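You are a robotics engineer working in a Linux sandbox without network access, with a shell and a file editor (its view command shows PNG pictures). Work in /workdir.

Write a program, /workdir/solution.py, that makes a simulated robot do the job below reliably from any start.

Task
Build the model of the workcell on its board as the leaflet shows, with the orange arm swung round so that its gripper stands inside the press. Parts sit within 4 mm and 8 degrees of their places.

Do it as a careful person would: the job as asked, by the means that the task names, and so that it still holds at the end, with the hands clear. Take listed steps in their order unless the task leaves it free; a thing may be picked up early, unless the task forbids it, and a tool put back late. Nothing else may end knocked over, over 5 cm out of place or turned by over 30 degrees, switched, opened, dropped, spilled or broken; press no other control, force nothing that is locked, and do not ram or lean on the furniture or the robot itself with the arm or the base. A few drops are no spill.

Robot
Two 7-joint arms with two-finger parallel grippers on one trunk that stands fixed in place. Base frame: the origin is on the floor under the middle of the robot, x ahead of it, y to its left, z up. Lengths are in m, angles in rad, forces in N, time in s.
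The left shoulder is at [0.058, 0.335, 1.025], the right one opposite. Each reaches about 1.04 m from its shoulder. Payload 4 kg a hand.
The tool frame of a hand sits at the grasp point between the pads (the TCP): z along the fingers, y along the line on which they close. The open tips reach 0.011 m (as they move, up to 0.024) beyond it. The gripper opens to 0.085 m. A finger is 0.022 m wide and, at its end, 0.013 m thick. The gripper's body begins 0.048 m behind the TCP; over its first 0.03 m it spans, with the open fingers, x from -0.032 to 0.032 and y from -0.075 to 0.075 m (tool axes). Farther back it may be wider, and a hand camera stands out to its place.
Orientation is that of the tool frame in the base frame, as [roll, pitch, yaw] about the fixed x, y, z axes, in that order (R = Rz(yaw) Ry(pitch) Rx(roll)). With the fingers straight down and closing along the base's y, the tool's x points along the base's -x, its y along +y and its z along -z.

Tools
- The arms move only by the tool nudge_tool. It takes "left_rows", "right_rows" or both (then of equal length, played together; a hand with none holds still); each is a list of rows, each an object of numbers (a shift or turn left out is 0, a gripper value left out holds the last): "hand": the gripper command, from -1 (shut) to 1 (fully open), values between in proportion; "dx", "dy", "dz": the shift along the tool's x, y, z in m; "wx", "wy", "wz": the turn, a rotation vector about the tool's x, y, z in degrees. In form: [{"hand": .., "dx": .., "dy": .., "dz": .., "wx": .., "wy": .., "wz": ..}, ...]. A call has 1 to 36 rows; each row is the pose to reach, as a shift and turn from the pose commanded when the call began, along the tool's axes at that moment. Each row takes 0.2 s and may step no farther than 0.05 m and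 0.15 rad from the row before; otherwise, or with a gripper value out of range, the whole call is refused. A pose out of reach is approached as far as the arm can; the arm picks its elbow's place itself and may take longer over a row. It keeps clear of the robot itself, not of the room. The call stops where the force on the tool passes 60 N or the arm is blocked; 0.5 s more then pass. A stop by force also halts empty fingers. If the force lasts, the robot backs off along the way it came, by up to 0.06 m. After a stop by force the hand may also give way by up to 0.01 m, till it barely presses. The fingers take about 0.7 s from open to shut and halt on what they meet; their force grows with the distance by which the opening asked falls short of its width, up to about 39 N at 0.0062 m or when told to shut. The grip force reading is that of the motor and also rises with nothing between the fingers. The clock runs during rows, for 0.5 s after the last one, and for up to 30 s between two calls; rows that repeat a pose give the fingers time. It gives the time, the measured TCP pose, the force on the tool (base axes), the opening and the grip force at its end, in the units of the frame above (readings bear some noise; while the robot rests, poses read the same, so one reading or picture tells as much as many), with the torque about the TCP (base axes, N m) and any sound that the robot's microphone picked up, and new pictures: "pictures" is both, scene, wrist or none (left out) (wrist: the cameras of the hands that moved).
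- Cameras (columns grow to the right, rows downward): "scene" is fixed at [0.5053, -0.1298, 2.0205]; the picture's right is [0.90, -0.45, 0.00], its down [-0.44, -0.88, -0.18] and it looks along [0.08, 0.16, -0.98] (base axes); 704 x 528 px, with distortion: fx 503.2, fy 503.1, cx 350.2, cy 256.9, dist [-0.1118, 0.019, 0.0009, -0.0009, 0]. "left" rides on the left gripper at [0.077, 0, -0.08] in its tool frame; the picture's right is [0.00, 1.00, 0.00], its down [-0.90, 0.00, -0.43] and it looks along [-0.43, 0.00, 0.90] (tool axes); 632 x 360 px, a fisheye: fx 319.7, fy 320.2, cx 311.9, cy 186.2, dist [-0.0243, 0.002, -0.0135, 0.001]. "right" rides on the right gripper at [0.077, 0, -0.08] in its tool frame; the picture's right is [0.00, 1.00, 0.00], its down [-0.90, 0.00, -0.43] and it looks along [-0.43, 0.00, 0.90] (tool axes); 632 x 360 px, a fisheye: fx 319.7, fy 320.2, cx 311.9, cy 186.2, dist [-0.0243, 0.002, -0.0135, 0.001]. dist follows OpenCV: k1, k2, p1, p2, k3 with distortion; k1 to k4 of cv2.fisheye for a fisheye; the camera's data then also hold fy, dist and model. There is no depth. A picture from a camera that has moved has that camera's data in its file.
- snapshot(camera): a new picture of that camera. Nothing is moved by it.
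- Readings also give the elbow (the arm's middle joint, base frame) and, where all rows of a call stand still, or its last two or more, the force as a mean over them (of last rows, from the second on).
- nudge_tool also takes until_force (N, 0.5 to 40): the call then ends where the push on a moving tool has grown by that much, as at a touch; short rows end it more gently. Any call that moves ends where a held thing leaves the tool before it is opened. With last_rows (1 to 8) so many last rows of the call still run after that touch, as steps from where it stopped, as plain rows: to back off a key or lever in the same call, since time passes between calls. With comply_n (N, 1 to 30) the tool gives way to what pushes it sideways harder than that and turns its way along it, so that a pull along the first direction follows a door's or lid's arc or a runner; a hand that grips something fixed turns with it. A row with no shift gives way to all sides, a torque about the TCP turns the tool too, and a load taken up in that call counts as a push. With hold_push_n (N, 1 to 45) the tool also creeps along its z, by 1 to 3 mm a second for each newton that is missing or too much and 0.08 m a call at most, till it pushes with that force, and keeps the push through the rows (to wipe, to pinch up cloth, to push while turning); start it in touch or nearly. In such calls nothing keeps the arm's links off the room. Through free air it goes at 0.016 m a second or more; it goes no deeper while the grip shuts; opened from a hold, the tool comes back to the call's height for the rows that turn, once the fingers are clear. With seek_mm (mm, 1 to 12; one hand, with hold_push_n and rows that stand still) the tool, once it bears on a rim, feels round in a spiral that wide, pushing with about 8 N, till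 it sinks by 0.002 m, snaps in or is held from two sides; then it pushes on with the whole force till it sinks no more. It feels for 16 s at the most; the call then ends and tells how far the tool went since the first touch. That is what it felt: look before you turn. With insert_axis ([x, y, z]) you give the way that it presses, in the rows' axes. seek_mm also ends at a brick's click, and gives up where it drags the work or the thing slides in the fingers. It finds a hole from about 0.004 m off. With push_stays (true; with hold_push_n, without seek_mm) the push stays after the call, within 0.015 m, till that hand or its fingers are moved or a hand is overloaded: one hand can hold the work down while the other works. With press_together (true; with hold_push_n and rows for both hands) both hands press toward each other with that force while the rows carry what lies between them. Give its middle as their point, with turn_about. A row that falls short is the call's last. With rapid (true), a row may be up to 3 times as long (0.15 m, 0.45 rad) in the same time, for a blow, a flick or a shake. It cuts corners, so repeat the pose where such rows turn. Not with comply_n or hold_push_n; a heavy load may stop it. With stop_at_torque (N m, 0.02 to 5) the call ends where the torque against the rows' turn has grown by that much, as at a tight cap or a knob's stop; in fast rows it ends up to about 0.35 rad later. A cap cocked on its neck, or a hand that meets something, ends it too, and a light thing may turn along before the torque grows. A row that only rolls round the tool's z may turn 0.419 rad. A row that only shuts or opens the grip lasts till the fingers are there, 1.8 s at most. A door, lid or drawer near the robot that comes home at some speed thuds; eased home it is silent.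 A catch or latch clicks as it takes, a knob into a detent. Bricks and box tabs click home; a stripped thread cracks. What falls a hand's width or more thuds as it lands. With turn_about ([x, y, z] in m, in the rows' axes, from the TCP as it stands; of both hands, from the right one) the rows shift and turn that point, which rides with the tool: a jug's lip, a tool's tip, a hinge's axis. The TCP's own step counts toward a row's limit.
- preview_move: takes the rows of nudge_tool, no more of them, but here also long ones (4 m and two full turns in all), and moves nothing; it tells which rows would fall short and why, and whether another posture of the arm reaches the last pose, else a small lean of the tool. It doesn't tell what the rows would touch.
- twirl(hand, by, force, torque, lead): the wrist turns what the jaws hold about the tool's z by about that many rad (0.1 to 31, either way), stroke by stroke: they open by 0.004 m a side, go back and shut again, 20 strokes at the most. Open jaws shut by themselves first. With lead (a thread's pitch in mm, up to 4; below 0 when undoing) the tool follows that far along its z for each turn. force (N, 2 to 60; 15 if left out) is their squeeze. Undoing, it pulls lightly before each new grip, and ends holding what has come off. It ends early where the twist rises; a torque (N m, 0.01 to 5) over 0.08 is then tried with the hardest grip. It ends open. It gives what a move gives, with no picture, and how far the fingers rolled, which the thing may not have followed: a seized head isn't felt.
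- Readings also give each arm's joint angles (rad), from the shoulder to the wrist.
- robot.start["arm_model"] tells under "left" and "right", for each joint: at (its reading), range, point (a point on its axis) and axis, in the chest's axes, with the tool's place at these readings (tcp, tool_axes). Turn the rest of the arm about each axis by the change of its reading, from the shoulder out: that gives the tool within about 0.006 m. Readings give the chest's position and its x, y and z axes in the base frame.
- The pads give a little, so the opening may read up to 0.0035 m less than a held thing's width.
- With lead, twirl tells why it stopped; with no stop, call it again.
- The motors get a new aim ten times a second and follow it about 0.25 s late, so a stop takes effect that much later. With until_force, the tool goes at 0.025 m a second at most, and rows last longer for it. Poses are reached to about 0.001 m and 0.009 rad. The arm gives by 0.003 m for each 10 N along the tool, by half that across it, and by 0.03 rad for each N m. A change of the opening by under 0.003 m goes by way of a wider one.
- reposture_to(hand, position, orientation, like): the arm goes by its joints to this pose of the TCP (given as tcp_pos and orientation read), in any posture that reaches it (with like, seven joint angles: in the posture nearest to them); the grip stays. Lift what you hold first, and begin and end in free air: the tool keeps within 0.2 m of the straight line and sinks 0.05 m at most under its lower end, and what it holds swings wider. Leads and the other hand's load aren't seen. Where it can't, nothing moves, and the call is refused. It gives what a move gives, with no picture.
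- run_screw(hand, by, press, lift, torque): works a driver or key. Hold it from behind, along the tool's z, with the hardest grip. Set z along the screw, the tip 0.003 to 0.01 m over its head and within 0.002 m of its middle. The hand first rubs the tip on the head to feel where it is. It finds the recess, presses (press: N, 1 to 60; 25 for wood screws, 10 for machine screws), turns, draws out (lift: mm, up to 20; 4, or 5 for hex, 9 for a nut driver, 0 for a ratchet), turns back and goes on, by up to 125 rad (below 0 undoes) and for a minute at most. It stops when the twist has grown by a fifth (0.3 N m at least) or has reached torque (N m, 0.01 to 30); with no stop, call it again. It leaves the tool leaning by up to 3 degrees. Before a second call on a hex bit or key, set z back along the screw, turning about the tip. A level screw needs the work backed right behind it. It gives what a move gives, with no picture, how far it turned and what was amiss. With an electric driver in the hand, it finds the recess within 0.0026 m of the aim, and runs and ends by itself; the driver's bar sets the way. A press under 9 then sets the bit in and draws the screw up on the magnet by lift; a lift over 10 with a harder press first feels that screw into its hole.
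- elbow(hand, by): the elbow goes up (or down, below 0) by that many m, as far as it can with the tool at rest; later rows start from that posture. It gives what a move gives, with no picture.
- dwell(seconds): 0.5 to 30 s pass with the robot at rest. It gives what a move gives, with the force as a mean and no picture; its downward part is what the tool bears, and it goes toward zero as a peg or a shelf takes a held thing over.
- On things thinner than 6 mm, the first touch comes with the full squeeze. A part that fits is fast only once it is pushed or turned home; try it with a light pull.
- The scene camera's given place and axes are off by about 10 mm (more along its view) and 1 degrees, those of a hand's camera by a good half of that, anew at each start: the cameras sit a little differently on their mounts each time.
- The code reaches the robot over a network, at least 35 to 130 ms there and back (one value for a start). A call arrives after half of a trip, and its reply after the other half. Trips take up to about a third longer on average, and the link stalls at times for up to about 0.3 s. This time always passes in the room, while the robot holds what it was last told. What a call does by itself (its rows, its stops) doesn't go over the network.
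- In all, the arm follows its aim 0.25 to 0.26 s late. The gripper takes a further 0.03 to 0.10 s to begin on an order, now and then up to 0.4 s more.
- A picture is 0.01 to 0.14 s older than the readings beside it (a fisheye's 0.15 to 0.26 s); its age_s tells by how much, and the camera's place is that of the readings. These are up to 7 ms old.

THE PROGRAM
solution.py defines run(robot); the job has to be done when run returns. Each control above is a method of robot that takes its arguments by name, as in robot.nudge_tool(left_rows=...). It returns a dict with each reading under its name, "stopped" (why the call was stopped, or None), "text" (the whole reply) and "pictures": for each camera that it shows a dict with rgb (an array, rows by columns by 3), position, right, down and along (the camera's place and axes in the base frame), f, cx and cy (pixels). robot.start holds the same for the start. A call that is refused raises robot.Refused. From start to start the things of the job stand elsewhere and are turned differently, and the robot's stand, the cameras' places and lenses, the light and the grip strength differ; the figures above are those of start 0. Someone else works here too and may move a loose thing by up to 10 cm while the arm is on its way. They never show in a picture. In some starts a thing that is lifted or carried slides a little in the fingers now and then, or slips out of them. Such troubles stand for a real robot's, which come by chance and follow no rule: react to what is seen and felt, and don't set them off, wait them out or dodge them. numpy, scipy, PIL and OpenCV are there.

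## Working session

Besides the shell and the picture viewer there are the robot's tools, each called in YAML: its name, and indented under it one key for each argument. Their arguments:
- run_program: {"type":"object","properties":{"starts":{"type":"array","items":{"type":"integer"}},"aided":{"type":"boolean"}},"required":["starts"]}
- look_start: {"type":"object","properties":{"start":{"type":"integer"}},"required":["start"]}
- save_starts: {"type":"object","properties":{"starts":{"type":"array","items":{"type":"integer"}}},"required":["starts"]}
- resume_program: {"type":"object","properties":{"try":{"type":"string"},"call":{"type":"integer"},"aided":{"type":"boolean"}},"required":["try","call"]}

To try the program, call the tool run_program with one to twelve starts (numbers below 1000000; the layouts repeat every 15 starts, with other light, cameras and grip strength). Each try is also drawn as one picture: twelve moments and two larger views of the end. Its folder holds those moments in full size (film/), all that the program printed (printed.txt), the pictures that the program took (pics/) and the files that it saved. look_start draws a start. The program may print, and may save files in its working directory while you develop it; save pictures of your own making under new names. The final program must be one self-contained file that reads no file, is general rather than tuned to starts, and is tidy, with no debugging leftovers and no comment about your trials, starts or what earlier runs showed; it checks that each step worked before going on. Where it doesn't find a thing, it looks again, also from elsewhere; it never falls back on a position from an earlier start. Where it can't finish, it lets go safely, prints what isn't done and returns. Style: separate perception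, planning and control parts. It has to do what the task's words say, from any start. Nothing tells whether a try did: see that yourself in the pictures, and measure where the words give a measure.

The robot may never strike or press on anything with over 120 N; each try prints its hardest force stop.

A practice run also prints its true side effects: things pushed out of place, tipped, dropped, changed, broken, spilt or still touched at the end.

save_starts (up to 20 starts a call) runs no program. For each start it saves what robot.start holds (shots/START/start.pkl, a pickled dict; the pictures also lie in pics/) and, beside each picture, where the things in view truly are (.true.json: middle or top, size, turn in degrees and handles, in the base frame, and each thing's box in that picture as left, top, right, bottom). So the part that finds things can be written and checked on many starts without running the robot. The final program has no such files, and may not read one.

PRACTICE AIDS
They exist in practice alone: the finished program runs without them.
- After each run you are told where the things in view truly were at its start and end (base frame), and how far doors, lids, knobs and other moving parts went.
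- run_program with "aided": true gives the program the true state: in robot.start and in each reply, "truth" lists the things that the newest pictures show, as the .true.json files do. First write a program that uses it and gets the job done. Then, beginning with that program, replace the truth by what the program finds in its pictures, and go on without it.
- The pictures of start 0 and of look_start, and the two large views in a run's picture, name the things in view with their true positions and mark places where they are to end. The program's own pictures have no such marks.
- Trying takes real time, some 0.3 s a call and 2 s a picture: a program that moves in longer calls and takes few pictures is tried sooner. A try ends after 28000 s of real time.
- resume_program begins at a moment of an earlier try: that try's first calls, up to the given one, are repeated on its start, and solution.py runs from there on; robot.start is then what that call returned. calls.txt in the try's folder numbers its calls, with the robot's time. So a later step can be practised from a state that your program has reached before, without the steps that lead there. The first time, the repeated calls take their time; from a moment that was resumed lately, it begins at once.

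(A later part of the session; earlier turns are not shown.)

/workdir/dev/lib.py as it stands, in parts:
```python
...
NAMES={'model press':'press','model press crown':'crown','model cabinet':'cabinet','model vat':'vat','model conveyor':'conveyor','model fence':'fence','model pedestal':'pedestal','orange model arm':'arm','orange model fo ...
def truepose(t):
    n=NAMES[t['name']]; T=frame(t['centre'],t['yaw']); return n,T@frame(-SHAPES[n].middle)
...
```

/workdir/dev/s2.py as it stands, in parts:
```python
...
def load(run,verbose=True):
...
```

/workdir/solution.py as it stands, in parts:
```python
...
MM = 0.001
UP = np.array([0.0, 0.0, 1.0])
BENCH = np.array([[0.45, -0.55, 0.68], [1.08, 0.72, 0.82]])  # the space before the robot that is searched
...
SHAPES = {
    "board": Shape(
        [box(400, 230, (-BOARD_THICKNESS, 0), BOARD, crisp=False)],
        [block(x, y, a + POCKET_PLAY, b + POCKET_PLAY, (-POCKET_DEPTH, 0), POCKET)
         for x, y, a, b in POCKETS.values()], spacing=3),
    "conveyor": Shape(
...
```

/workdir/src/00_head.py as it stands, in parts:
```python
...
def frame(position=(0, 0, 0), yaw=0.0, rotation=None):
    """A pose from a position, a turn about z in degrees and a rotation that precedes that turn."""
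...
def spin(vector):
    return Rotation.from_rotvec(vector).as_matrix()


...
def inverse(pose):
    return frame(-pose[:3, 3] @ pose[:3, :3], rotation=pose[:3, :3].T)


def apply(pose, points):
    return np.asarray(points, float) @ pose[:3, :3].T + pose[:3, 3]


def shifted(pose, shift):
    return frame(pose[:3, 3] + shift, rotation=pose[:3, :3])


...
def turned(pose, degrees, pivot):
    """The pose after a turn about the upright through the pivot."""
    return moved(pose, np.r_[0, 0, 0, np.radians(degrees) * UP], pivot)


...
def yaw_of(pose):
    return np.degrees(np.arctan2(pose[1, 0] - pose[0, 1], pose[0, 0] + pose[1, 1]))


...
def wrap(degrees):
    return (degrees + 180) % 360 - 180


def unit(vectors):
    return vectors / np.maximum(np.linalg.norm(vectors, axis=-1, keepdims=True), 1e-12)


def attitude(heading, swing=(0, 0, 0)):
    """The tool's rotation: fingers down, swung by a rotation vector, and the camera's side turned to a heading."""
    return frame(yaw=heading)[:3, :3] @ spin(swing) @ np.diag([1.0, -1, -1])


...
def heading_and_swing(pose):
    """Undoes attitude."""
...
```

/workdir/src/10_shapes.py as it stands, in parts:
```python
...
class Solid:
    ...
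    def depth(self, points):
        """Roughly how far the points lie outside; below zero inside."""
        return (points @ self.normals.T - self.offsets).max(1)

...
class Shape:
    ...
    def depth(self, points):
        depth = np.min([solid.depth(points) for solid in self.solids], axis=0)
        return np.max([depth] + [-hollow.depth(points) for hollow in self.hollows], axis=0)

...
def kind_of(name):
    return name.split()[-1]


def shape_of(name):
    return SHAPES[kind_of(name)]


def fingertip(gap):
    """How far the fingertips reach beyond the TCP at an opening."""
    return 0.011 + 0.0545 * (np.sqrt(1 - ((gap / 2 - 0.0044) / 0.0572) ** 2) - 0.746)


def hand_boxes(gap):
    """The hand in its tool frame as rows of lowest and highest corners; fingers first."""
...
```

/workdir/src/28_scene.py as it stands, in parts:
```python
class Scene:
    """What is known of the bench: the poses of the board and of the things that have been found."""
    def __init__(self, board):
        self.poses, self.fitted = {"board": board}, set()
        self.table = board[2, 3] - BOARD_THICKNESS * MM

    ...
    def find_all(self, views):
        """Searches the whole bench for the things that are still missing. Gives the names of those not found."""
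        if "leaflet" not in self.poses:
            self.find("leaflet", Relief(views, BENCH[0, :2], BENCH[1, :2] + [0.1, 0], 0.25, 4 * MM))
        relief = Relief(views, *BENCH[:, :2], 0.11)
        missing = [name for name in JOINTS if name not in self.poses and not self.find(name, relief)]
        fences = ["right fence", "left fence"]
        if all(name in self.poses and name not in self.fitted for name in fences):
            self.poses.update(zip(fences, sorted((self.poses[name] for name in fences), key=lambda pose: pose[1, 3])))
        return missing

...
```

```bash
cd /workdir && cat > src/30_plan.py <<'E'


# ======================================================================================
# Planning
# ======================================================================================

SIDES = ("left", "right")
SHOULDERS = {"left": np.array([0.059, 0.335, 1.025]), "right": np.array([0.059, -0.335, 1.025])}
UPPER_ARM, LOWER_ARM, HAND, REACH = 0.422, 0.3147, 0.3095, 0.731
WIDEST = 0.085
HOVER = 4 * MM  # a part is lined up this far above what it is fitted on


@dataclass
class Pinch:
    """Where pads can bear on a part (mm): their line of closing, the width, and how far the tips pass the spots."""
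    axis: int
    width: float
    spots: list
    bite: float
    cost: float = 0.0


PINCHES = {
    "conveyor": [Pinch(0, 41.6, [(0, 0, 44)], 14), Pinch(0, 41.6, [(0, -25, 44), (0, 25, 44)], 14, 1.5)],
    "vat": [Pinch(0, 49.8, [(0, 0, 72)], 14), Pinch(1, 59.6, [(0, 0, 72)], 14, 0.3),
            Pinch(0, 49.8, [(0, 0, 55)], 14, 1), Pinch(1, 59.6, [(0, 0, 55)], 14, 1.3)],
    "press": [Pinch(0, 43.2, [(0, 0, 63.5)], 5.5), Pinch(0, 48, [(0, -31, 100), (0, 31, 100)], 14, 1.5),
              Pinch(0, 49.6, [(0, -18, 42), (0, 18, 42), (0, 0, 42)], 12, 1), Pinch(1, 71.7, [(0, 0, 42)], 12, 2)],
    "fence": [Pinch(1, 4, [(x, 0, z) for x in {-aside, aside}], 12, (aside / 40) ** 2 + (88 - z) / 50)
              for aside in (0, 15, 30) for z in (88, 78)],
    "pedestal": [Pinch(axis, 43.8, [(0, 0, 16.5)], 5.5) for axis in (0, 1)],
    "arm": [Pinch(1, 17.5, [(-11, 0, 50)], 5.5)] + [Pinch(axis, 37.8, [(0, 0, 15)], 6, 2) for axis in (0, 1)],
    "forearm": [Pinch(1, 19.3, [(0, 0, 9)], 6), Pinch(1, 14.3, [(-28, 0, 8)], 5, 1.5)],
    "gripper": [Pinch(1, 17.5, [(0, 0, 8)], 5), Pinch(1, 35.3, [(-55, 0, 6)], 3, 2.5)],
    "crown": [Pinch(0, 53.8, [(0, 0, 11)], 7), Pinch(0, 53.8, [(0, -20, 11), (0, 20, 11)], 7, 2)],
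    "cabinet": [Pinch(0, 23.6, [(0, 0, 26)], 11), Pinch(1, 51.5, [(0, 0, 26)], 11, 0.5)]}


@dataclass
class Grip:
    """A way to hold a part: the tool's pose in the part's frame."""
    pose: np.ndarray
    spot: np.ndarray
    width: float
    cost: float


@dataclass
class Transfer:
    """One carry. The hand comes at a twist to the part, which the closing pads then take out."""
    name: str
    side: str
    grip: Grip
    twist: float
    opening: float
    goal: np.ndarray
    final: bool
    cost: float


@functools.cache
def grips(kind):
    """All grips at which the shut hand touches the part with its pads alone."""
    points, found = SHAPES[kind].face_points, []
    for pinch in PINCHES[kind]:
        width, closing = pinch.width * MM, np.eye(3)[pinch.axis]
        boxes = hand_boxes(width) + np.array([[0.8], [-0.8]]) * MM
        for spot, angle in itertools.product(np.array(pinch.spots) * MM, np.radians(np.arange(0, 360, 5))):
            fingers = spin(closing * angle) @ -UP
            for line, short in itertools.product((closing, -closing), (0, 2, 4)):
                pose = frame(spot + fingers * ((pinch.bite - short) * MM - fingertip(width)),
                             rotation=np.c_[np.cross(line, fingers), line, fingers])
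                local = apply(inverse(pose), points)[:, None]
                if not ((local > boxes[:, 0]) & (local < boxes[:, 1])).all(2).any():
                    found.append(Grip(pose, spot, width, pinch.cost + short / pinch.bite))
                if pinch.bite > 10 and short:
                    continue
    return found


@functools.cache
def hand_points(gap):
    """Points all over the hand, in its tool frame."""
    points = []
    for number, (low, high) in enumerate(hand_boxes(gap)):
        counts = np.ceil((high - low) / ((5 if number < 2 else 9) * MM)).astype(int) + 1
        cells = np.indices(counts).reshape(3, -1).T
        points.append(low + (high - low) * cells[((cells == 0) | (cells == counts - 1)).any(1)] / (counts - 1))
    return np.vstack(points)


def excess(value, easy, limit):
    """A cost that is 0 up to an easy value, 1 at the limit and infinite beyond it."""
    share = np.maximum((value - easy) / (limit - easy), 0)
    return np.where(share > 1, np.inf, share ** 2)


def strain(side, tools):
    """A cost for how near an arm with its elbow up comes to its limits at each of some tool poses."""
    def angle(a, b):
        return np.degrees(np.arccos(np.clip((a * b).sum(-1), -1, 1)))

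    camera, closing, fingers, places = np.moveaxis(tools[..., :3, :], -1, 0)
    reach = places - HAND * fingers - SHOULDERS[side]
    length, along = np.linalg.norm(reach, axis=-1), unit(reach)
    across = unit(np.cross(UP, along))
    bend = np.arccos(np.minimum((length ** 2 + LOWER_ARM ** 2 - UPPER_ARM ** 2) / (2 * length * LOWER_ARM), 1))
    lower_arm = along * np.cos(bend)[..., None] + np.cross(across, along) * np.sin(bend)[..., None]
    hinge, flex, lean = unit(np.cross(lower_arm, fingers)), angle(lower_arm, fingers), angle(fingers, -UP)
    return (excess(length, 0.70, REACH) + excess(angle(across, hinge), 70, 110) + excess(flex, 35, 12)
            + excess(flex, 100, 113) + excess(angle(-hinge, closing), 110, 155)
            + excess(angle(closing, -np.eye(3)[1]), 100, 140) + 2.5 * excess(lean, 0, 78)
            + excess(angle(camera, UP), 90, 135) + excess(np.abs(closing[..., 2]), 0.1, 0.6))


def within_reach(side, tool):
    """The tool pose, drawn level toward the shoulder if it is too far out."""
    reach = tool[:3, 3] - HAND * tool[:3, 2] - SHOULDERS[side]
    room = np.sqrt(max(REACH ** 2 - reach[2] ** 2, 0.1))
    return shifted(tool, np.r_[unit(reach[:2]) * min(room - np.linalg.norm(reach[:2]), 0), 0])


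def way_back(tools):
    """The direction in which the hand leaves a part."""
    return unit(0.4 * UP - tools[..., :3, 2])


def backed_off(tool, shape, pose):
    """The tool pose, drawn back till the fingertips are clear of a part."""
    tips, way = apply(tool, [0, 0, fingertip(0)]), way_back(tool)
    return shifted(tool, way * max(((apply(pose, shape.corners) - tips) @ way).max() + 15 * MM, 45 * MM))


def cheapest(bounds, cost_of):
    """The least of some results (cost, ...) that are slow to work out, given a lower bound for each cost."""
    best = (np.inf,)
    for index in np.argsort(bounds):
        if bounds[index] >= best[0]:
            break
        best = min(best, cost_of(index), key=lambda result: result[0])
    return best


class HeightMap:
    """The top of some things over a grid."""

    CELL = 2 * MM

    def __init__(self, things, floor=0.0):
        points = np.vstack([np.zeros((1, 3)) + [*BENCH[:, :2].mean(0), floor]]
                           + [apply(pose, np.vstack([shape.face_points, shape.edge_points])) for shape, pose in things])
        self.origin = points[:, :2].min(0) - 20 * self.CELL
        cells = np.round((points[:, :2] - self.origin) / self.CELL).astype(int)
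        self.heights, self.grown = np.full(cells.max(0) + 20, floor, np.float32), {}
        np.maximum.at(self.heights, tuple(cells.T), points[:, 2])

    def lack(self, points, margin, headroom=None):
        """How far the points would have to rise to keep a margin (mm) from the things."""
        if margin not in self.grown:
            size = 2 * round(margin * MM / self.CELL) + 1
            self.grown[margin] = cv2.dilate(self.heights, cv2.getStructuringElement(cv2.MORPH_ELLIPSE, (size, size)))
        i, j = np.clip(((points[:, :2] - self.origin) / self.CELL + 0.5).astype(int), 0, np.array(self.heights.shape) - 1).T
        return (self.grown[margin][i, j] - points[:, 2]).max() + (margin if headroom is None else headroom) * MM


def blend(start, heading, end, count):
    """Tool poses from one to another, the heading going on from the given one and the wrist going straight."""
    first, first_swing = heading_and_swing(start)
    last, last_swing = heading_and_swing(end)
    first = heading + wrap(first - heading)
    poses = []
    for share in np.linspace(0, 1, count + 1):
        rotation = attitude(first + (last - first) * share, first_swing + (last_swing - first_swing) * share)
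        place, fingers = (start[:3, 2:] + (end[:3, 2:] - start[:3, 2:]) * share).T[::-1]
        poses.append(frame(place + HAND * (rotation[:, 2] - fingers) * [1, 1, 0], rotation=rotation))
    return poses


def route(scene, side, start, heading, end, gap, load=None):
    """Legs of tool poses that go up, across and down, as low as is clear. A load is (name, pose in the tool frame)."""
    points = hand_points(round(gap, 3))
    if load:
        points = np.vstack([points, apply(load[1], shape_of(load[0]).face_points)])
    things = HeightMap(scene.things() + [(SHAPES["board"], scene.poses["board"])], scene.table) if scene else None
    turn = abs(heading_and_swing(end)[0] - heading) + np.degrees(np.linalg.norm(start[:3, 2] - end[:3, 2]))
    across = blend(start, heading, end, int(max(np.linalg.norm(end[:3, 3] - start[:3, 3]) / 0.015, turn / 4)) + 1)
    for _ in range(3 if things else 0):
        height = max(pose[2, 3] + things.lack(apply(pose, points), 20) for pose in across)
        across = [within_reach(side, shifted(pose, UP * max(height - pose[2, 3], 0))) for pose in across]
    across = [within_reach(side, pose) for pose in across]

    def upright(tool, top):
        rises = np.linspace(0, top[2, 3] - tool[2, 3], 8)
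        return [tool] + [within_reach(side, shifted(tool, UP * rise)) for rise in rises[1:]]

    return upright(start, across[0]), across, upright(end, across[-1])[::-1]


class Planner:
    """Chooses how to carry one part: straight to its place, or first to a spot where it can be gripped anew."""

    REGRIP = 4.0

    def __init__(self, scene, name, barred=()):
        self.scene, self.name, self.kind, self.shape = scene, name, kind_of(name), shape_of(name)
        base = {"board", JOINTS[name].base}
        self.floor = HeightMap([(shape_of(other), scene.poses[other]) for other in base], scene.table)
        self.clutter = HeightMap(scene.things(name, *base))
        self.grips = grips(self.kind)
        self.grip_poses = np.array([grip.pose for grip in self.grips])
        self.grip_costs = np.array([[grip.cost + sum(3 * (side == old.side and np.abs(grip.pose - old.grip.pose).max() < 0.1)
                                                     for old in barred) for grip in self.grips] for side in SIDES])
        self.twists = np.arange(-60, 61, 10) if self.kind == "fence" else np.arange(-20, 21, 10)

    def _crowding(self, points):
        if self.floor.lack(points, 4, 2) > 0:
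            return np.inf
        return next((cost for margin, cost in ((20, 0), (14, 0.2), (10, 0.6), (7, 1.5), (4, 4))
                     if self.clutter.lack(points, margin) <= 0), np.inf)

    def _access(self, side, tool, grip, opening, pose, outline):
        """The cost of the hand's way in to a part, or out from it."""
        back = backed_off(tool, self.shape, pose)
        if np.linalg.norm(within_reach(side, back) - back) > 3 * MM:
            return np.inf
        points = apply(tool, hand_points(round(opening, 3)))
        points = np.vstack([points + (back - tool)[:3, 3] * share for share in (0, 0.4, 1)])
        if outline.lack(points, 4, 2) > 0:
            return np.inf
        return self._crowding(np.vstack([points, apply(tool, hand_points(round(grip.width, 3)))]))

    def _strains(self, tools):
        """Costs by side for tool poses, infinite where the hand would be in the table."""
        corners = np.array([corner for low, high in hand_boxes(0.04) for corner in itertools.product(*zip(low, high))])
        lowest = (tools[..., 2, :3] @ corners.T).min(-1) + tools[..., 2, 3]
        return np.array([np.where(lowest > self.scene.table - 3 * MM, strain(side, tools), np.inf) for side in SIDES])

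    def _best(self, start, goals):
        """The best Transfer from a pose to one of some (pose, cost, is final) goals, or None."""
        outlines = functools.cache(lambda goal: HeightMap([(self.shape, start if goal is None else goals[goal][0])]))
        spots = apply(start, [grip.spot for grip in self.grips])
        picks = np.array([frame(yaw=twist) @ start for twist in self.twists]) @ self.grip_poses[:, None]
        picks[..., :3, 3] += spots[:, None] - np.stack([apply(frame(yaw=twist), spots) for twist in self.twists], 1)
        places = np.array([goal[0] for goal in goals]) @ self.grip_poses[:, None]
        pick_costs = self._strains(picks) + np.abs(self.twists) / (25 if self.kind == "fence" else 5)
        place_costs = self._strains(places) + [goal[1] for goal in goals]

        def pick(arm, number, twist):
            grip, tool = self.grips[number], picks[number, twist]
            swept = [apply(turned(start, self.twists[twist] * share, spots[number]), self.shape.edge_points)
                     for share in (0.5, 1)]
            cost = pick_costs[arm, number, twist] + (self._crowding(np.vstack(swept) + 4 * MM * UP) if self.twists[twist] else 0)
            openings = np.minimum(grip.width + (np.array([22, 13]) + abs(self.twists[twist])) * MM, WIDEST)
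            return (*cheapest([cost, cost + 0.5], lambda k: (
                cost + 0.5 * k + self._access(SIDES[arm], tool, grip, openings[k], start, outlines(None)), openings[k])),
                self.twists[twist])

        def place(arm, number, goal):
            grip = self.grips[number]
            return place_costs[arm, number, goal] + self._access(
                SIDES[arm], places[number, goal], grip, release_gap(grip), goals[goal][0], outlines(goal)), goal

        def carry(index):
            arm, number = divmod(index, len(self.grips))
            cost, *taking = cheapest(pick_costs[arm, number], functools.partial(pick, arm, number))
            if cost == np.inf:
                return (cost,)
            more, *goal = cheapest(place_costs[arm, number], functools.partial(place, arm, number))
            return cost + more + self.grip_costs[arm, number], arm, number, *taking, *goal

        cost, *choice = cheapest((self.grip_costs + pick_costs.min(2) + place_costs.min(2)).ravel(), carry)
        if cost == np.inf:
            return None
        arm, number, opening, twist, goal = choice
        return Transfer(self.name, SIDES[arm], self.grips[number], twist, opening, goals[goal][0], goals[goal][2], cost)

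    def _stages(self, rests):
        """Poses in which the part can be put down on a flat, free patch of the board."""
        board, stages = self.scene.poses["board"], []
        for rest, x, y, yaw in itertools.product(rests, (-40, 20, 80), (15, 45), range(0, 360, 45)):
            pose = frame(yaw=yaw) @ rest
            pose = shifted(pose, np.array([x, y, 0]) * MM - apply(pose, self.shape.middle) * [1, 1, 0])
            points = apply(pose, self.shape.edge_points)
            if (SHAPES["board"].depth(points[points[:, 2] < MM] - 2 * MM * UP) < 0).all() \
                    and self._crowding(apply(board, points) + 4 * MM * UP) < 1:
                stages.append(board @ pose)
        return stages

    def transfer(self):
        """The first carry of the cheapest way to the part's place, or None."""
        start, goal = self.scene.poses[self.name], self.scene.goal(self.name)
        finals = [goal @ frame(yaw=turn) for turn in range(0, 360, PERIODS[self.kind])]
        goals = [(pose, abs(wrap(yaw_of(pose) - yaw_of(start))) / 90, True) for pose in finals]
        best = self._best(start, goals)
        rests = self.shape.rests()
        for group in (rests[:1], rests[1:]):
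            if best and best.cost < 3 * self.REGRIP or best and group is not rests[:1]:
                break
            onward = [(stage, self._best(stage, goals)) for stage in self._stages(group)]
            goals = goals + [(stage, self.REGRIP + way.cost, False) for stage, way in onward if way]
            best = self._best(start, goals)
        return best


def release_gap(grip):
    return min(grip.width + 13 * MM, WIDEST)
E
python - <<'E'
s=open('/workdir/src/30_plan.py').read()
s=s.replace('''            for line, short in itertools.product((closing, -closing), (0, 2, 4)):''','''            for line, short in itertools.product((closing, -closing), (0, 2, 4) if pinch.bite < 10 else (0,)):''')
s=s.replace('''                if pinch.bite > 10 and short:
                    continue
''','')
s=s.replace('''        for group in (rests[:1], rests[1:]):
            if best and best.cost < 3 * self.REGRIP or best and group is not rests[:1]:
                break
''','''        for group, good in ((rests[:1], 3 * self.REGRIP), (rests[1:], np.inf)):
            if best and best.cost < good:
                break
''')
open('/workdir/src/30_plan.py','w').write(s)
E
cd dev && cat > q1.py <<'E'
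from lib import *
def layout(k):
    T={}
    for f in glob.glob(f'/workdir/shots/{k}/pics/*.true.json'):
        d=json.load(open(f)); d=d if isinstance(d,list) else d['things']
        for t in d:
            if t['name']=='model leaflet': T['leaflet']=frame([*t['centre'][:2],0.74],t['yaw'])
            elif t['name'] in NAMES:
                n,P=truepose(t); P[2,3]=0.74; T[('left fence' if P[1,3]>0.1 else 'right fence') if n=='fence' else n]=P
    S=Scene(frame([0.685,0.11,0.754],-90)); T.pop('board',0); S.poses.update(T); return S
def describe(t,start):
    tool=turned(start,t.twist,apply(start,t.grip.spot))@t.grip.pose; end=t.goal@t.grip.pose
    d=lambda T:np.linalg.norm(T[:3,3]-HAND*T[:3,2]-SHOULDERS[t.side])*1e3
    return f"{t.side[0]} c{t.cost:.1f} w{t.grip.width*1e3:.0f} s{(t.grip.spot*1e3).round().astype(int).tolist()} tw{t.twist} lean{np.degrees(np.arccos(-tool[2,2]))*np.sign(tool[2,0]):.0f} h{heading_and_swing(tool)[0]:.0f}>{heading_and_swing(end)[0]:.0f} r{d(tool):.0f}>{d(end):.0f}"+('' if t.final else ' STAGE')
if __name__=='__main__':
  for k in map(int,sys.argv[1:]):
    S=layout(k); print('layout',k,[n for n in JOINTS if n not in S.poses])
    for n in JOINTS:
        if n not in S.poses: S.poses[n]=S.goal(n); S.fitted.add(n); continue
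        for leg in range(3):
            t0=time.time(); t=Planner(S,n).transfer()
            if not t: print('  ',n,'NONE',S.poses[n][:2,3],yaw_of(S.poses[n])); break
            print('  ',n.ljust(11),f'{time.time()-t0:4.1f}s',describe(t,S.poses[n]),flush=True); S.poses[n]=t.goal
            if t.final: break
        S.poses[n]=S.goal(n); S.fitted.add(n)
E
python q1.py 0 9
```

```text
layout 0 []
   conveyor     1.1s r c0.2 w42 s[0, 0, 44] tw0 lean0 h-15>0 r581>694
   press        2.4s l c0.7 w43 s[0, 0, 64] tw0 lean0 h8>0 r695>599
   vat          0.8s l c0.2 w50 s[0, 0, 72] tw0 lean5 h14>0 r688>676
   right fence  1.4s l c3.8 w4 s[-15, 0, 88] tw20 lean50 h-58>-90 r713>722
   left fence   0.0s l c3.9 w4 s[15, 0, 88] tw50 lean35 h-47>-90 r703>725
   pedestal     0.4s l c0.0 w44 s[0, 0, 16] tw0 lean5 h-88>-90 r698>629
   arm          0.7s r c0.4 w18 s[-11, 0, 50] tw0 lean10 h112>90 r590>695
   forearm      0.5s r c0.5 w19 s[0, 0, 9] tw0 lean5 h106>90 r653>716
   gripper NONE [ 0.77 -0.26] -79.0
   crown        1.0s l c0.4 w54 s[0, 0, 11] tw0 lean0 h35>0 r580>612
   cabinet      0.2s l c0.5 w24 s[0, 0, 26] tw0 lean0 h29>0 r539>620
layout 9 []
   conveyor     0.0s r c0.3 w42 s[0, 0, 44] tw0 lean0 h-26>0 r590>694
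   press        0.0s l c1.7 w48 s[0, -31, 100] tw0 lean0 h15>0 r695>575
   vat          0.0s l c0.0 w50 s[0, 0, 72] tw0 lean0 h-3>0 r692>703
   right fence  0.0s r c4.6 w4 s[15, 0, 88] tw-20 lean55 h43>90 r710>727
   left fence   0.0s l c3.7 w4 s[0, 0, 88] tw50 lean35 h-43>-90 r695>725
   pedestal     0.1s r c0.3 w44 s[0, 0, 16] tw0 lean5 h95>90 r569>698
   arm          0.0s r c0.3 w18 s[-11, 0, 50] tw0 lean10 h105>90 r529>695
   forearm      0.1s r c0.3 w19 s[0, 0, 9] tw0 lean5 h92>90 r629>716
   gripper NONE [ 0.75 -0.24] -91.0
   crown        1.8s l c4.3 w54 s[0, 0, 11] tw0 lean0 h4>0 r586>613
   cabinet      0.0s l c0.3 w24 s[0, 0, 26] tw0 lean0 h10>0 r574>620
```

```bash
cd /workdir && python - <<'E'
s=open('/workdir/src/30_plan.py').read()
s=s.replace('''        base = {"board", JOINTS[name].base}
        self.floor = HeightMap([(shape_of(other), scene.poses[other]) for other in base], scene.table)
        self.clutter = HeightMap(scene.things(name, *base))
''','''        base = JOINTS[name].base
        self.base = [(shape_of(base), scene.poses[base])] * (base != "board")
        self.floor = HeightMap([(SHAPES["board"], scene.poses["board"])], scene.table)
        self.clutter = HeightMap(scene.things(name, base))
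''')
s=s.replace('''lambda goal: HeightMap([(self.shape, start if goal is None else goals[goal][0])]))''','''
            lambda goal: HeightMap([(self.shape, start if goal is None else goals[goal][0]), *self.base]))''')
s=s.replace('''                    and self._crowding(apply(board, points) + 4 * MM * UP) < 1:''','''                    and HeightMap(self.scene.things(self.name)).lack(apply(board, points), 14) < 0:''') if 0 else s
s=s.replace('''        board, stages = self.scene.poses["board"], []
''','''        board, stages, things = self.scene.poses["board"], [], HeightMap(self.scene.things(self.name))
''').replace("self._crowding(apply(board, points) + 4 * MM * UP) < 1:","things.lack(apply(board, points), 14) < 0:")
open('/workdir/src/30_plan.py','w').write(s)
E
cd dev && (OMP_NUM_THREADS=1 python q1.py 0 1 2 3 4 5 6 7 > /tmp/a & OMP_NUM_THREADS=1 python q1.py 8 9 10 11 12 13 14 > /tmp/b; wait; cat /tmp/a /tmp/b > /tmp/c; grep layout /tmp/c | grep -v '\[\]'; for n in fence gripper; do grep $n /tmp/c; done; grep -v 'fence\|gripper\|layout' /tmp/c | grep -v ' c0\.' | sort -s -k1,1)
```

```text
   right fence  1.9s l c3.8 w4 s[-15, 0, 88] tw20 lean50 h-58>-90 r713>722
   left fence   0.0s l c3.9 w4 s[15, 0, 88] tw50 lean35 h-47>-90 r703>725
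   right fence  0.0s l c4.3 w4 s[-15, 0, 88] tw30 lean50 h-45>-90 r715>722
   left fence   0.0s l c3.9 w4 s[15, 0, 88] tw50 lean35 h-43>-90 r710>725
   right fence  0.0s l c3.6 w4 s[-15, 0, 88] tw30 lean45 h-60>-90 r700>724
   left fence   0.0s l c4.2 w4 s[15, 0, 88] tw50 lean35 h-53>-90 r715>725
   right fence  0.0s r c4.0 w4 s[15, 0, 88] tw-20 lean50 h63>90 r680>730
   left fence   0.0s l c3.0 w4 s[0, 0, 88] tw30 lean35 h-47>-90 r695>725
   right fence  0.0s l c4.0 w4 s[-15, 0, 88] tw30 lean50 h-58>-90 r706>722
   left fence   0.0s l c3.3 w4 s[15, 0, 88] tw0 lean30 h60>-90 r703>726
   right fence  0.0s r c3.4 w4 s[15, 0, 88] tw0 lean50 h65>90 r668>730
   left fence   0.1s l c4.0 w4 s[0, 0, 88] tw-10 lean35 h53>-90 r705>725
   right fence  0.0s r c4.2 w4 s[15, 0, 88] tw-20 lean50 h55>90 r709>730
   left fence   0.0s l c2.5 w4 s[0, 0, 88] tw10 lean35 h-49>-90 r711>725
   right fence  0.0s r c3.4 w4 s[15, 0, 88] tw0 lean50 h67>90 r688>730
   left fence   0.0s l c2.4 w4 s[0, 0, 88] tw10 lean35 h-51>-90 r700>725
   right fence  1.6s l c3.4 w4 s[-15, 0, 88] tw10 lean50 h-56>-90 r702>722
   left fence   0.1s l c3.7 w4 s[-15, 0, 88] tw40 lean30 h-62>-90 r713>726
   right fence  0.0s r c4.6 w4 s[15, 0, 88] tw-20 lean55 h43>90 r710>727
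   left fence   0.0s l c3.7 w4 s[0, 0, 88] tw50 lean35 h-43>-90 r695>725
   right fence  0.0s l c3.3 w4 s[-15, 0, 88] tw0 lean50 h-54>-90 r715>722
   left fence   0.0s l c3.3 w4 s[0, 0, 88] tw40 lean35 h-48>-90 r695>725
   right fence  0.0s r c3.9 w4 s[15, 0, 88] tw-20 lean50 h69>90 r700>730
   left fence   0.0s l c3.0 w4 s[0, 0, 88] tw30 lean35 h-46>-90 r707>725
   right fence  0.0s l c3.4 w4 s[-15, 0, 88] tw10 lean50 h-53>-90 r701>722
   left fence   0.1s l c3.1 w4 s[-15, 0, 88] tw30 lean30 h-57>-90 r705>726
   right fence  0.0s l c4.4 w4 s[-15, 0, 88] tw20 lean55 h-53>-90 r718>721
   left fence   0.0s l c3.8 w4 s[15, 0, 88] tw50 lean35 h-44>-90 r700>725
   right fence  0.0s l c3.7 w4 s[-15, 0, 88] tw30 lean45 h-63>-90 r708>724
   left fence   0.0s l c4.1 w4 s[0, 0, 88] tw-20 lean35 h36>-90 r699>725
   gripper      0.4s r c3.9 w18 s[0, 0, 8] tw-10 lean25 h91>90 r720>702
   gripper      0.2s r c6.2 w18 s[0, 0, 8] tw-20 lean25 h88>90 r726>702
   gripper      0.1s r c1.3 w18 s[0, 0, 8] tw0 lean25 h88>90 r691>702
   gripper      0.1s r c3.5 w18 s[0, 0, 8] tw-10 lean25 h88>90 r710>702
   gripper      0.1s r c1.4 w18 s[0, 0, 8] tw0 lean25 h87>90 r685>702
   gripper      0.1s r c2.0 w18 s[0, 0, 8] tw0 lean25 h99>90 r724>702
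   gripper      0.2s r c6.0 w18 s[0, 0, 8] tw-20 lean25 h90>90 r720>702
   gripper      0.1s r c1.5 w18 s[0, 0, 8] tw0 lean25 h78>90 r643>702
   gripper      0.5s r c1.3 w18 s[0, 0, 8] tw0 lean25 h92>90 r697>702
   gripper      0.1s r c1.3 w18 s[0, 0, 8] tw0 lean25 h89>90 r694>702
   gripper      0.1s r c5.7 w18 s[0, 0, 8] tw-20 lean25 h87>90 r712>702
   gripper NONE [ 0.78 -0.25] -63.0
   gripper NONE [ 0.79 -0.25] -67.0
   gripper      0.1s r c1.4 w18 s[0, 0, 8] tw0 lean25 h90>90 r707>702
   gripper      0.1s r c1.5 w18 s[0, 0, 8] tw0 lean25 h92>90 r713>702
   crown        1.8s l c2.1 w54 s[0, 0, 11] tw0 lean5 h-2>0 r519>586
   crown        1.6s l c4.3 w54 s[0, 0, 11] tw0 lean0 h4>0 r586>613
   crown        0.6s l c2.2 w54 s[0, 0, 11] tw0 lean5 h-14>0 r568>586
   forearm      0.4s r c1.6 w19 s[0, 0, 9] tw0 lean5 h108>90 r672>716
   forearm      0.3s r c1.5 w19 s[0, 0, 9] tw0 lean5 h98>90 r647>716
   forearm      0.7s r c1.5 w19 s[0, 0, 9] tw0 lean5 h96>90 r652>716
   forearm      0.6s r c2.7 w14 s[-28, 0, 8] tw0 lean15 h119>90 r669>699
   press        0.1s l c1.0 w43 s[0, 0, 64] tw0 lean0 h-7>0 r686>600
   press        0.1s l c1.7 w48 s[0, -31, 100] tw0 lean0 h15>0 r695>575
```

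```bash
cd /workdir/dev && cat > q2.py <<'E'
from q1 import *
S=layout(11)
for n in JOINTS:
    if n=='gripper': break
    S.poses[n]=S.goal(n); S.fitted.add(n)
P=Planner(S,'gripper'); st=P._stages([np.eye(4)]); print(len(st))
g=[(S.goal('gripper'),0,True)]
on=[(s,P._best(s,g)) for s in st]; print(sum(w is not None for s,w in on))
print(P._best(S.poses['gripper'],[(s,0,False) for s in st]))
T=S.poses['gripper']@P.grip_poses; c=P._strains(T)[1]
for i in np.argsort(c)[:8]: 
    gr=P.grips[i]; print(round(c[i],2),gr.spot,gr.cost,np.degrees(np.arccos(-T[i][2,2])),heading_and_swing(T[i])[0],P._access('right',T[i],gr,gr.width+.022,S.poses['gripper'],HeightMap([(P.shape,S.poses['gripper'])])),P._crowding(apply(T[i],hand_points(0.017))))
E
python q2.py
```

```text
11
2
None
0.02 [-0.06  0.    0.01] 2.5 4.999999999999919 -63.0 inf inf
0.02 [-0.06  0.    0.01] 3.1666666666666665 4.999999999999919 -63.0 0 0
0.02 [-0.06  0.    0.01] 3.833333333333333 4.999999999999919 -63.0 0 0
0.04 [-0.06  0.    0.01] 2.5 9.999999999999975 -63.0 inf inf
0.04 [-0.06  0.    0.01] 3.833333333333333 9.999999999999975 -63.0 0 0
0.04 [-0.06  0.    0.01] 3.1666666666666665 9.999999999999975 -63.0 0 inf
0.09 [-0.06  0.    0.01] 3.1666666666666665 15.000000000000018 -63.0 0 inf
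0.09 [-0.06  0.    0.01] 2.5 15.000000000000018 -63.0 inf inf
```

```bash
cd /workdir && python - <<'E'
s=open('/workdir/src/30_plan.py').read()
a=s.index('    def _stages('); b=s.index('    def transfer(')
s=s[:a]+'''    def _stages(self, rests):
        """Poses in which the part can be put down: on the open middle of the board, or where parts have stood."""
        board, stages, things = self.scene.poses["board"], [], HeightMap(self.scene.things(self.name))
        spots = [*apply(board, [(x * MM, 30 * MM, 0) for x in (-30, 20, 70)]), *self.scene.spots]
        for rest, spot, yaw in itertools.product(rests, spots, yaw_of(board) + np.arange(0, 360, 30)):
            pose = frame(yaw=yaw) @ rest
            pose = shifted(pose, spot - apply(pose, self.shape.middle) * [1, 1, 0])
            points = apply(pose, self.shape.edge_points)
            feet = apply(inverse(board), points[points[:, 2] < spot[2] + MM] - 2 * MM * UP)
            flat = (SHAPES["board"].depth(feet) < 0).all() or spot[2] < board[2, 3] - 5 * MM
            if flat and things.lack(points, 14) < 0 and self.floor.lack(points, 10, 0) < MM:
                stages.append(pose)
        return stages

'''+s[b:]
s=s.replace('(25 if self.kind == "fence" else 5)','(25 if self.kind == "fence" else 8)')
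open('/workdir/src/30_plan.py','w').write(s)
s=open('/workdir/src/28_scene.py').read()
s=s.replace('''        self.poses, self.fitted = {"board": board}, set()
''','''        self.poses, self.fitted, self.spots = {"board": board}, set(), []
''')
s=s.replace('''        fences = ["right fence", "left fence"]
''','''        self.spots = self.spots or [np.r_[apply(pose, shape.middle)[:2], self.table] for shape, pose in self.things("leaflet")]
        fences = ["right fence", "left fence"]
''')
open('/workdir/src/28_scene.py','w').write(s)
s=open('dev/q1.py').read()
s=s.replace("S.poses.update(T); return S","S.poses.update(T); S.spots=[np.r_[apply(p,s.middle)[:2],S.table] for s,p in S.things('leaflet')]; return S")
open('dev/q1.py','w').write(s)
E
cd dev && python q1.py 11 12 1 | grep gripper
```

```text
   gripper     39.1s r c4.9 w18 s[0, 0, 8] tw0 lean5 h-63>90 r719>543 STAGE
   gripper      0.0s l c2.2 w18 s[0, 0, 8] tw0 lean0 h-90>90 r691>617
   gripper     35.4s r c5.4 w18 s[0, 0, 8] tw0 lean15 h-67>90 r717>547 STAGE
   gripper      0.0s l c2.2 w18 s[0, 0, 8] tw0 lean5 h-90>90 r689>624
   gripper      0.1s r c4.7 w18 s[0, 0, 8] tw-20 lean25 h88>90 r726>702
```

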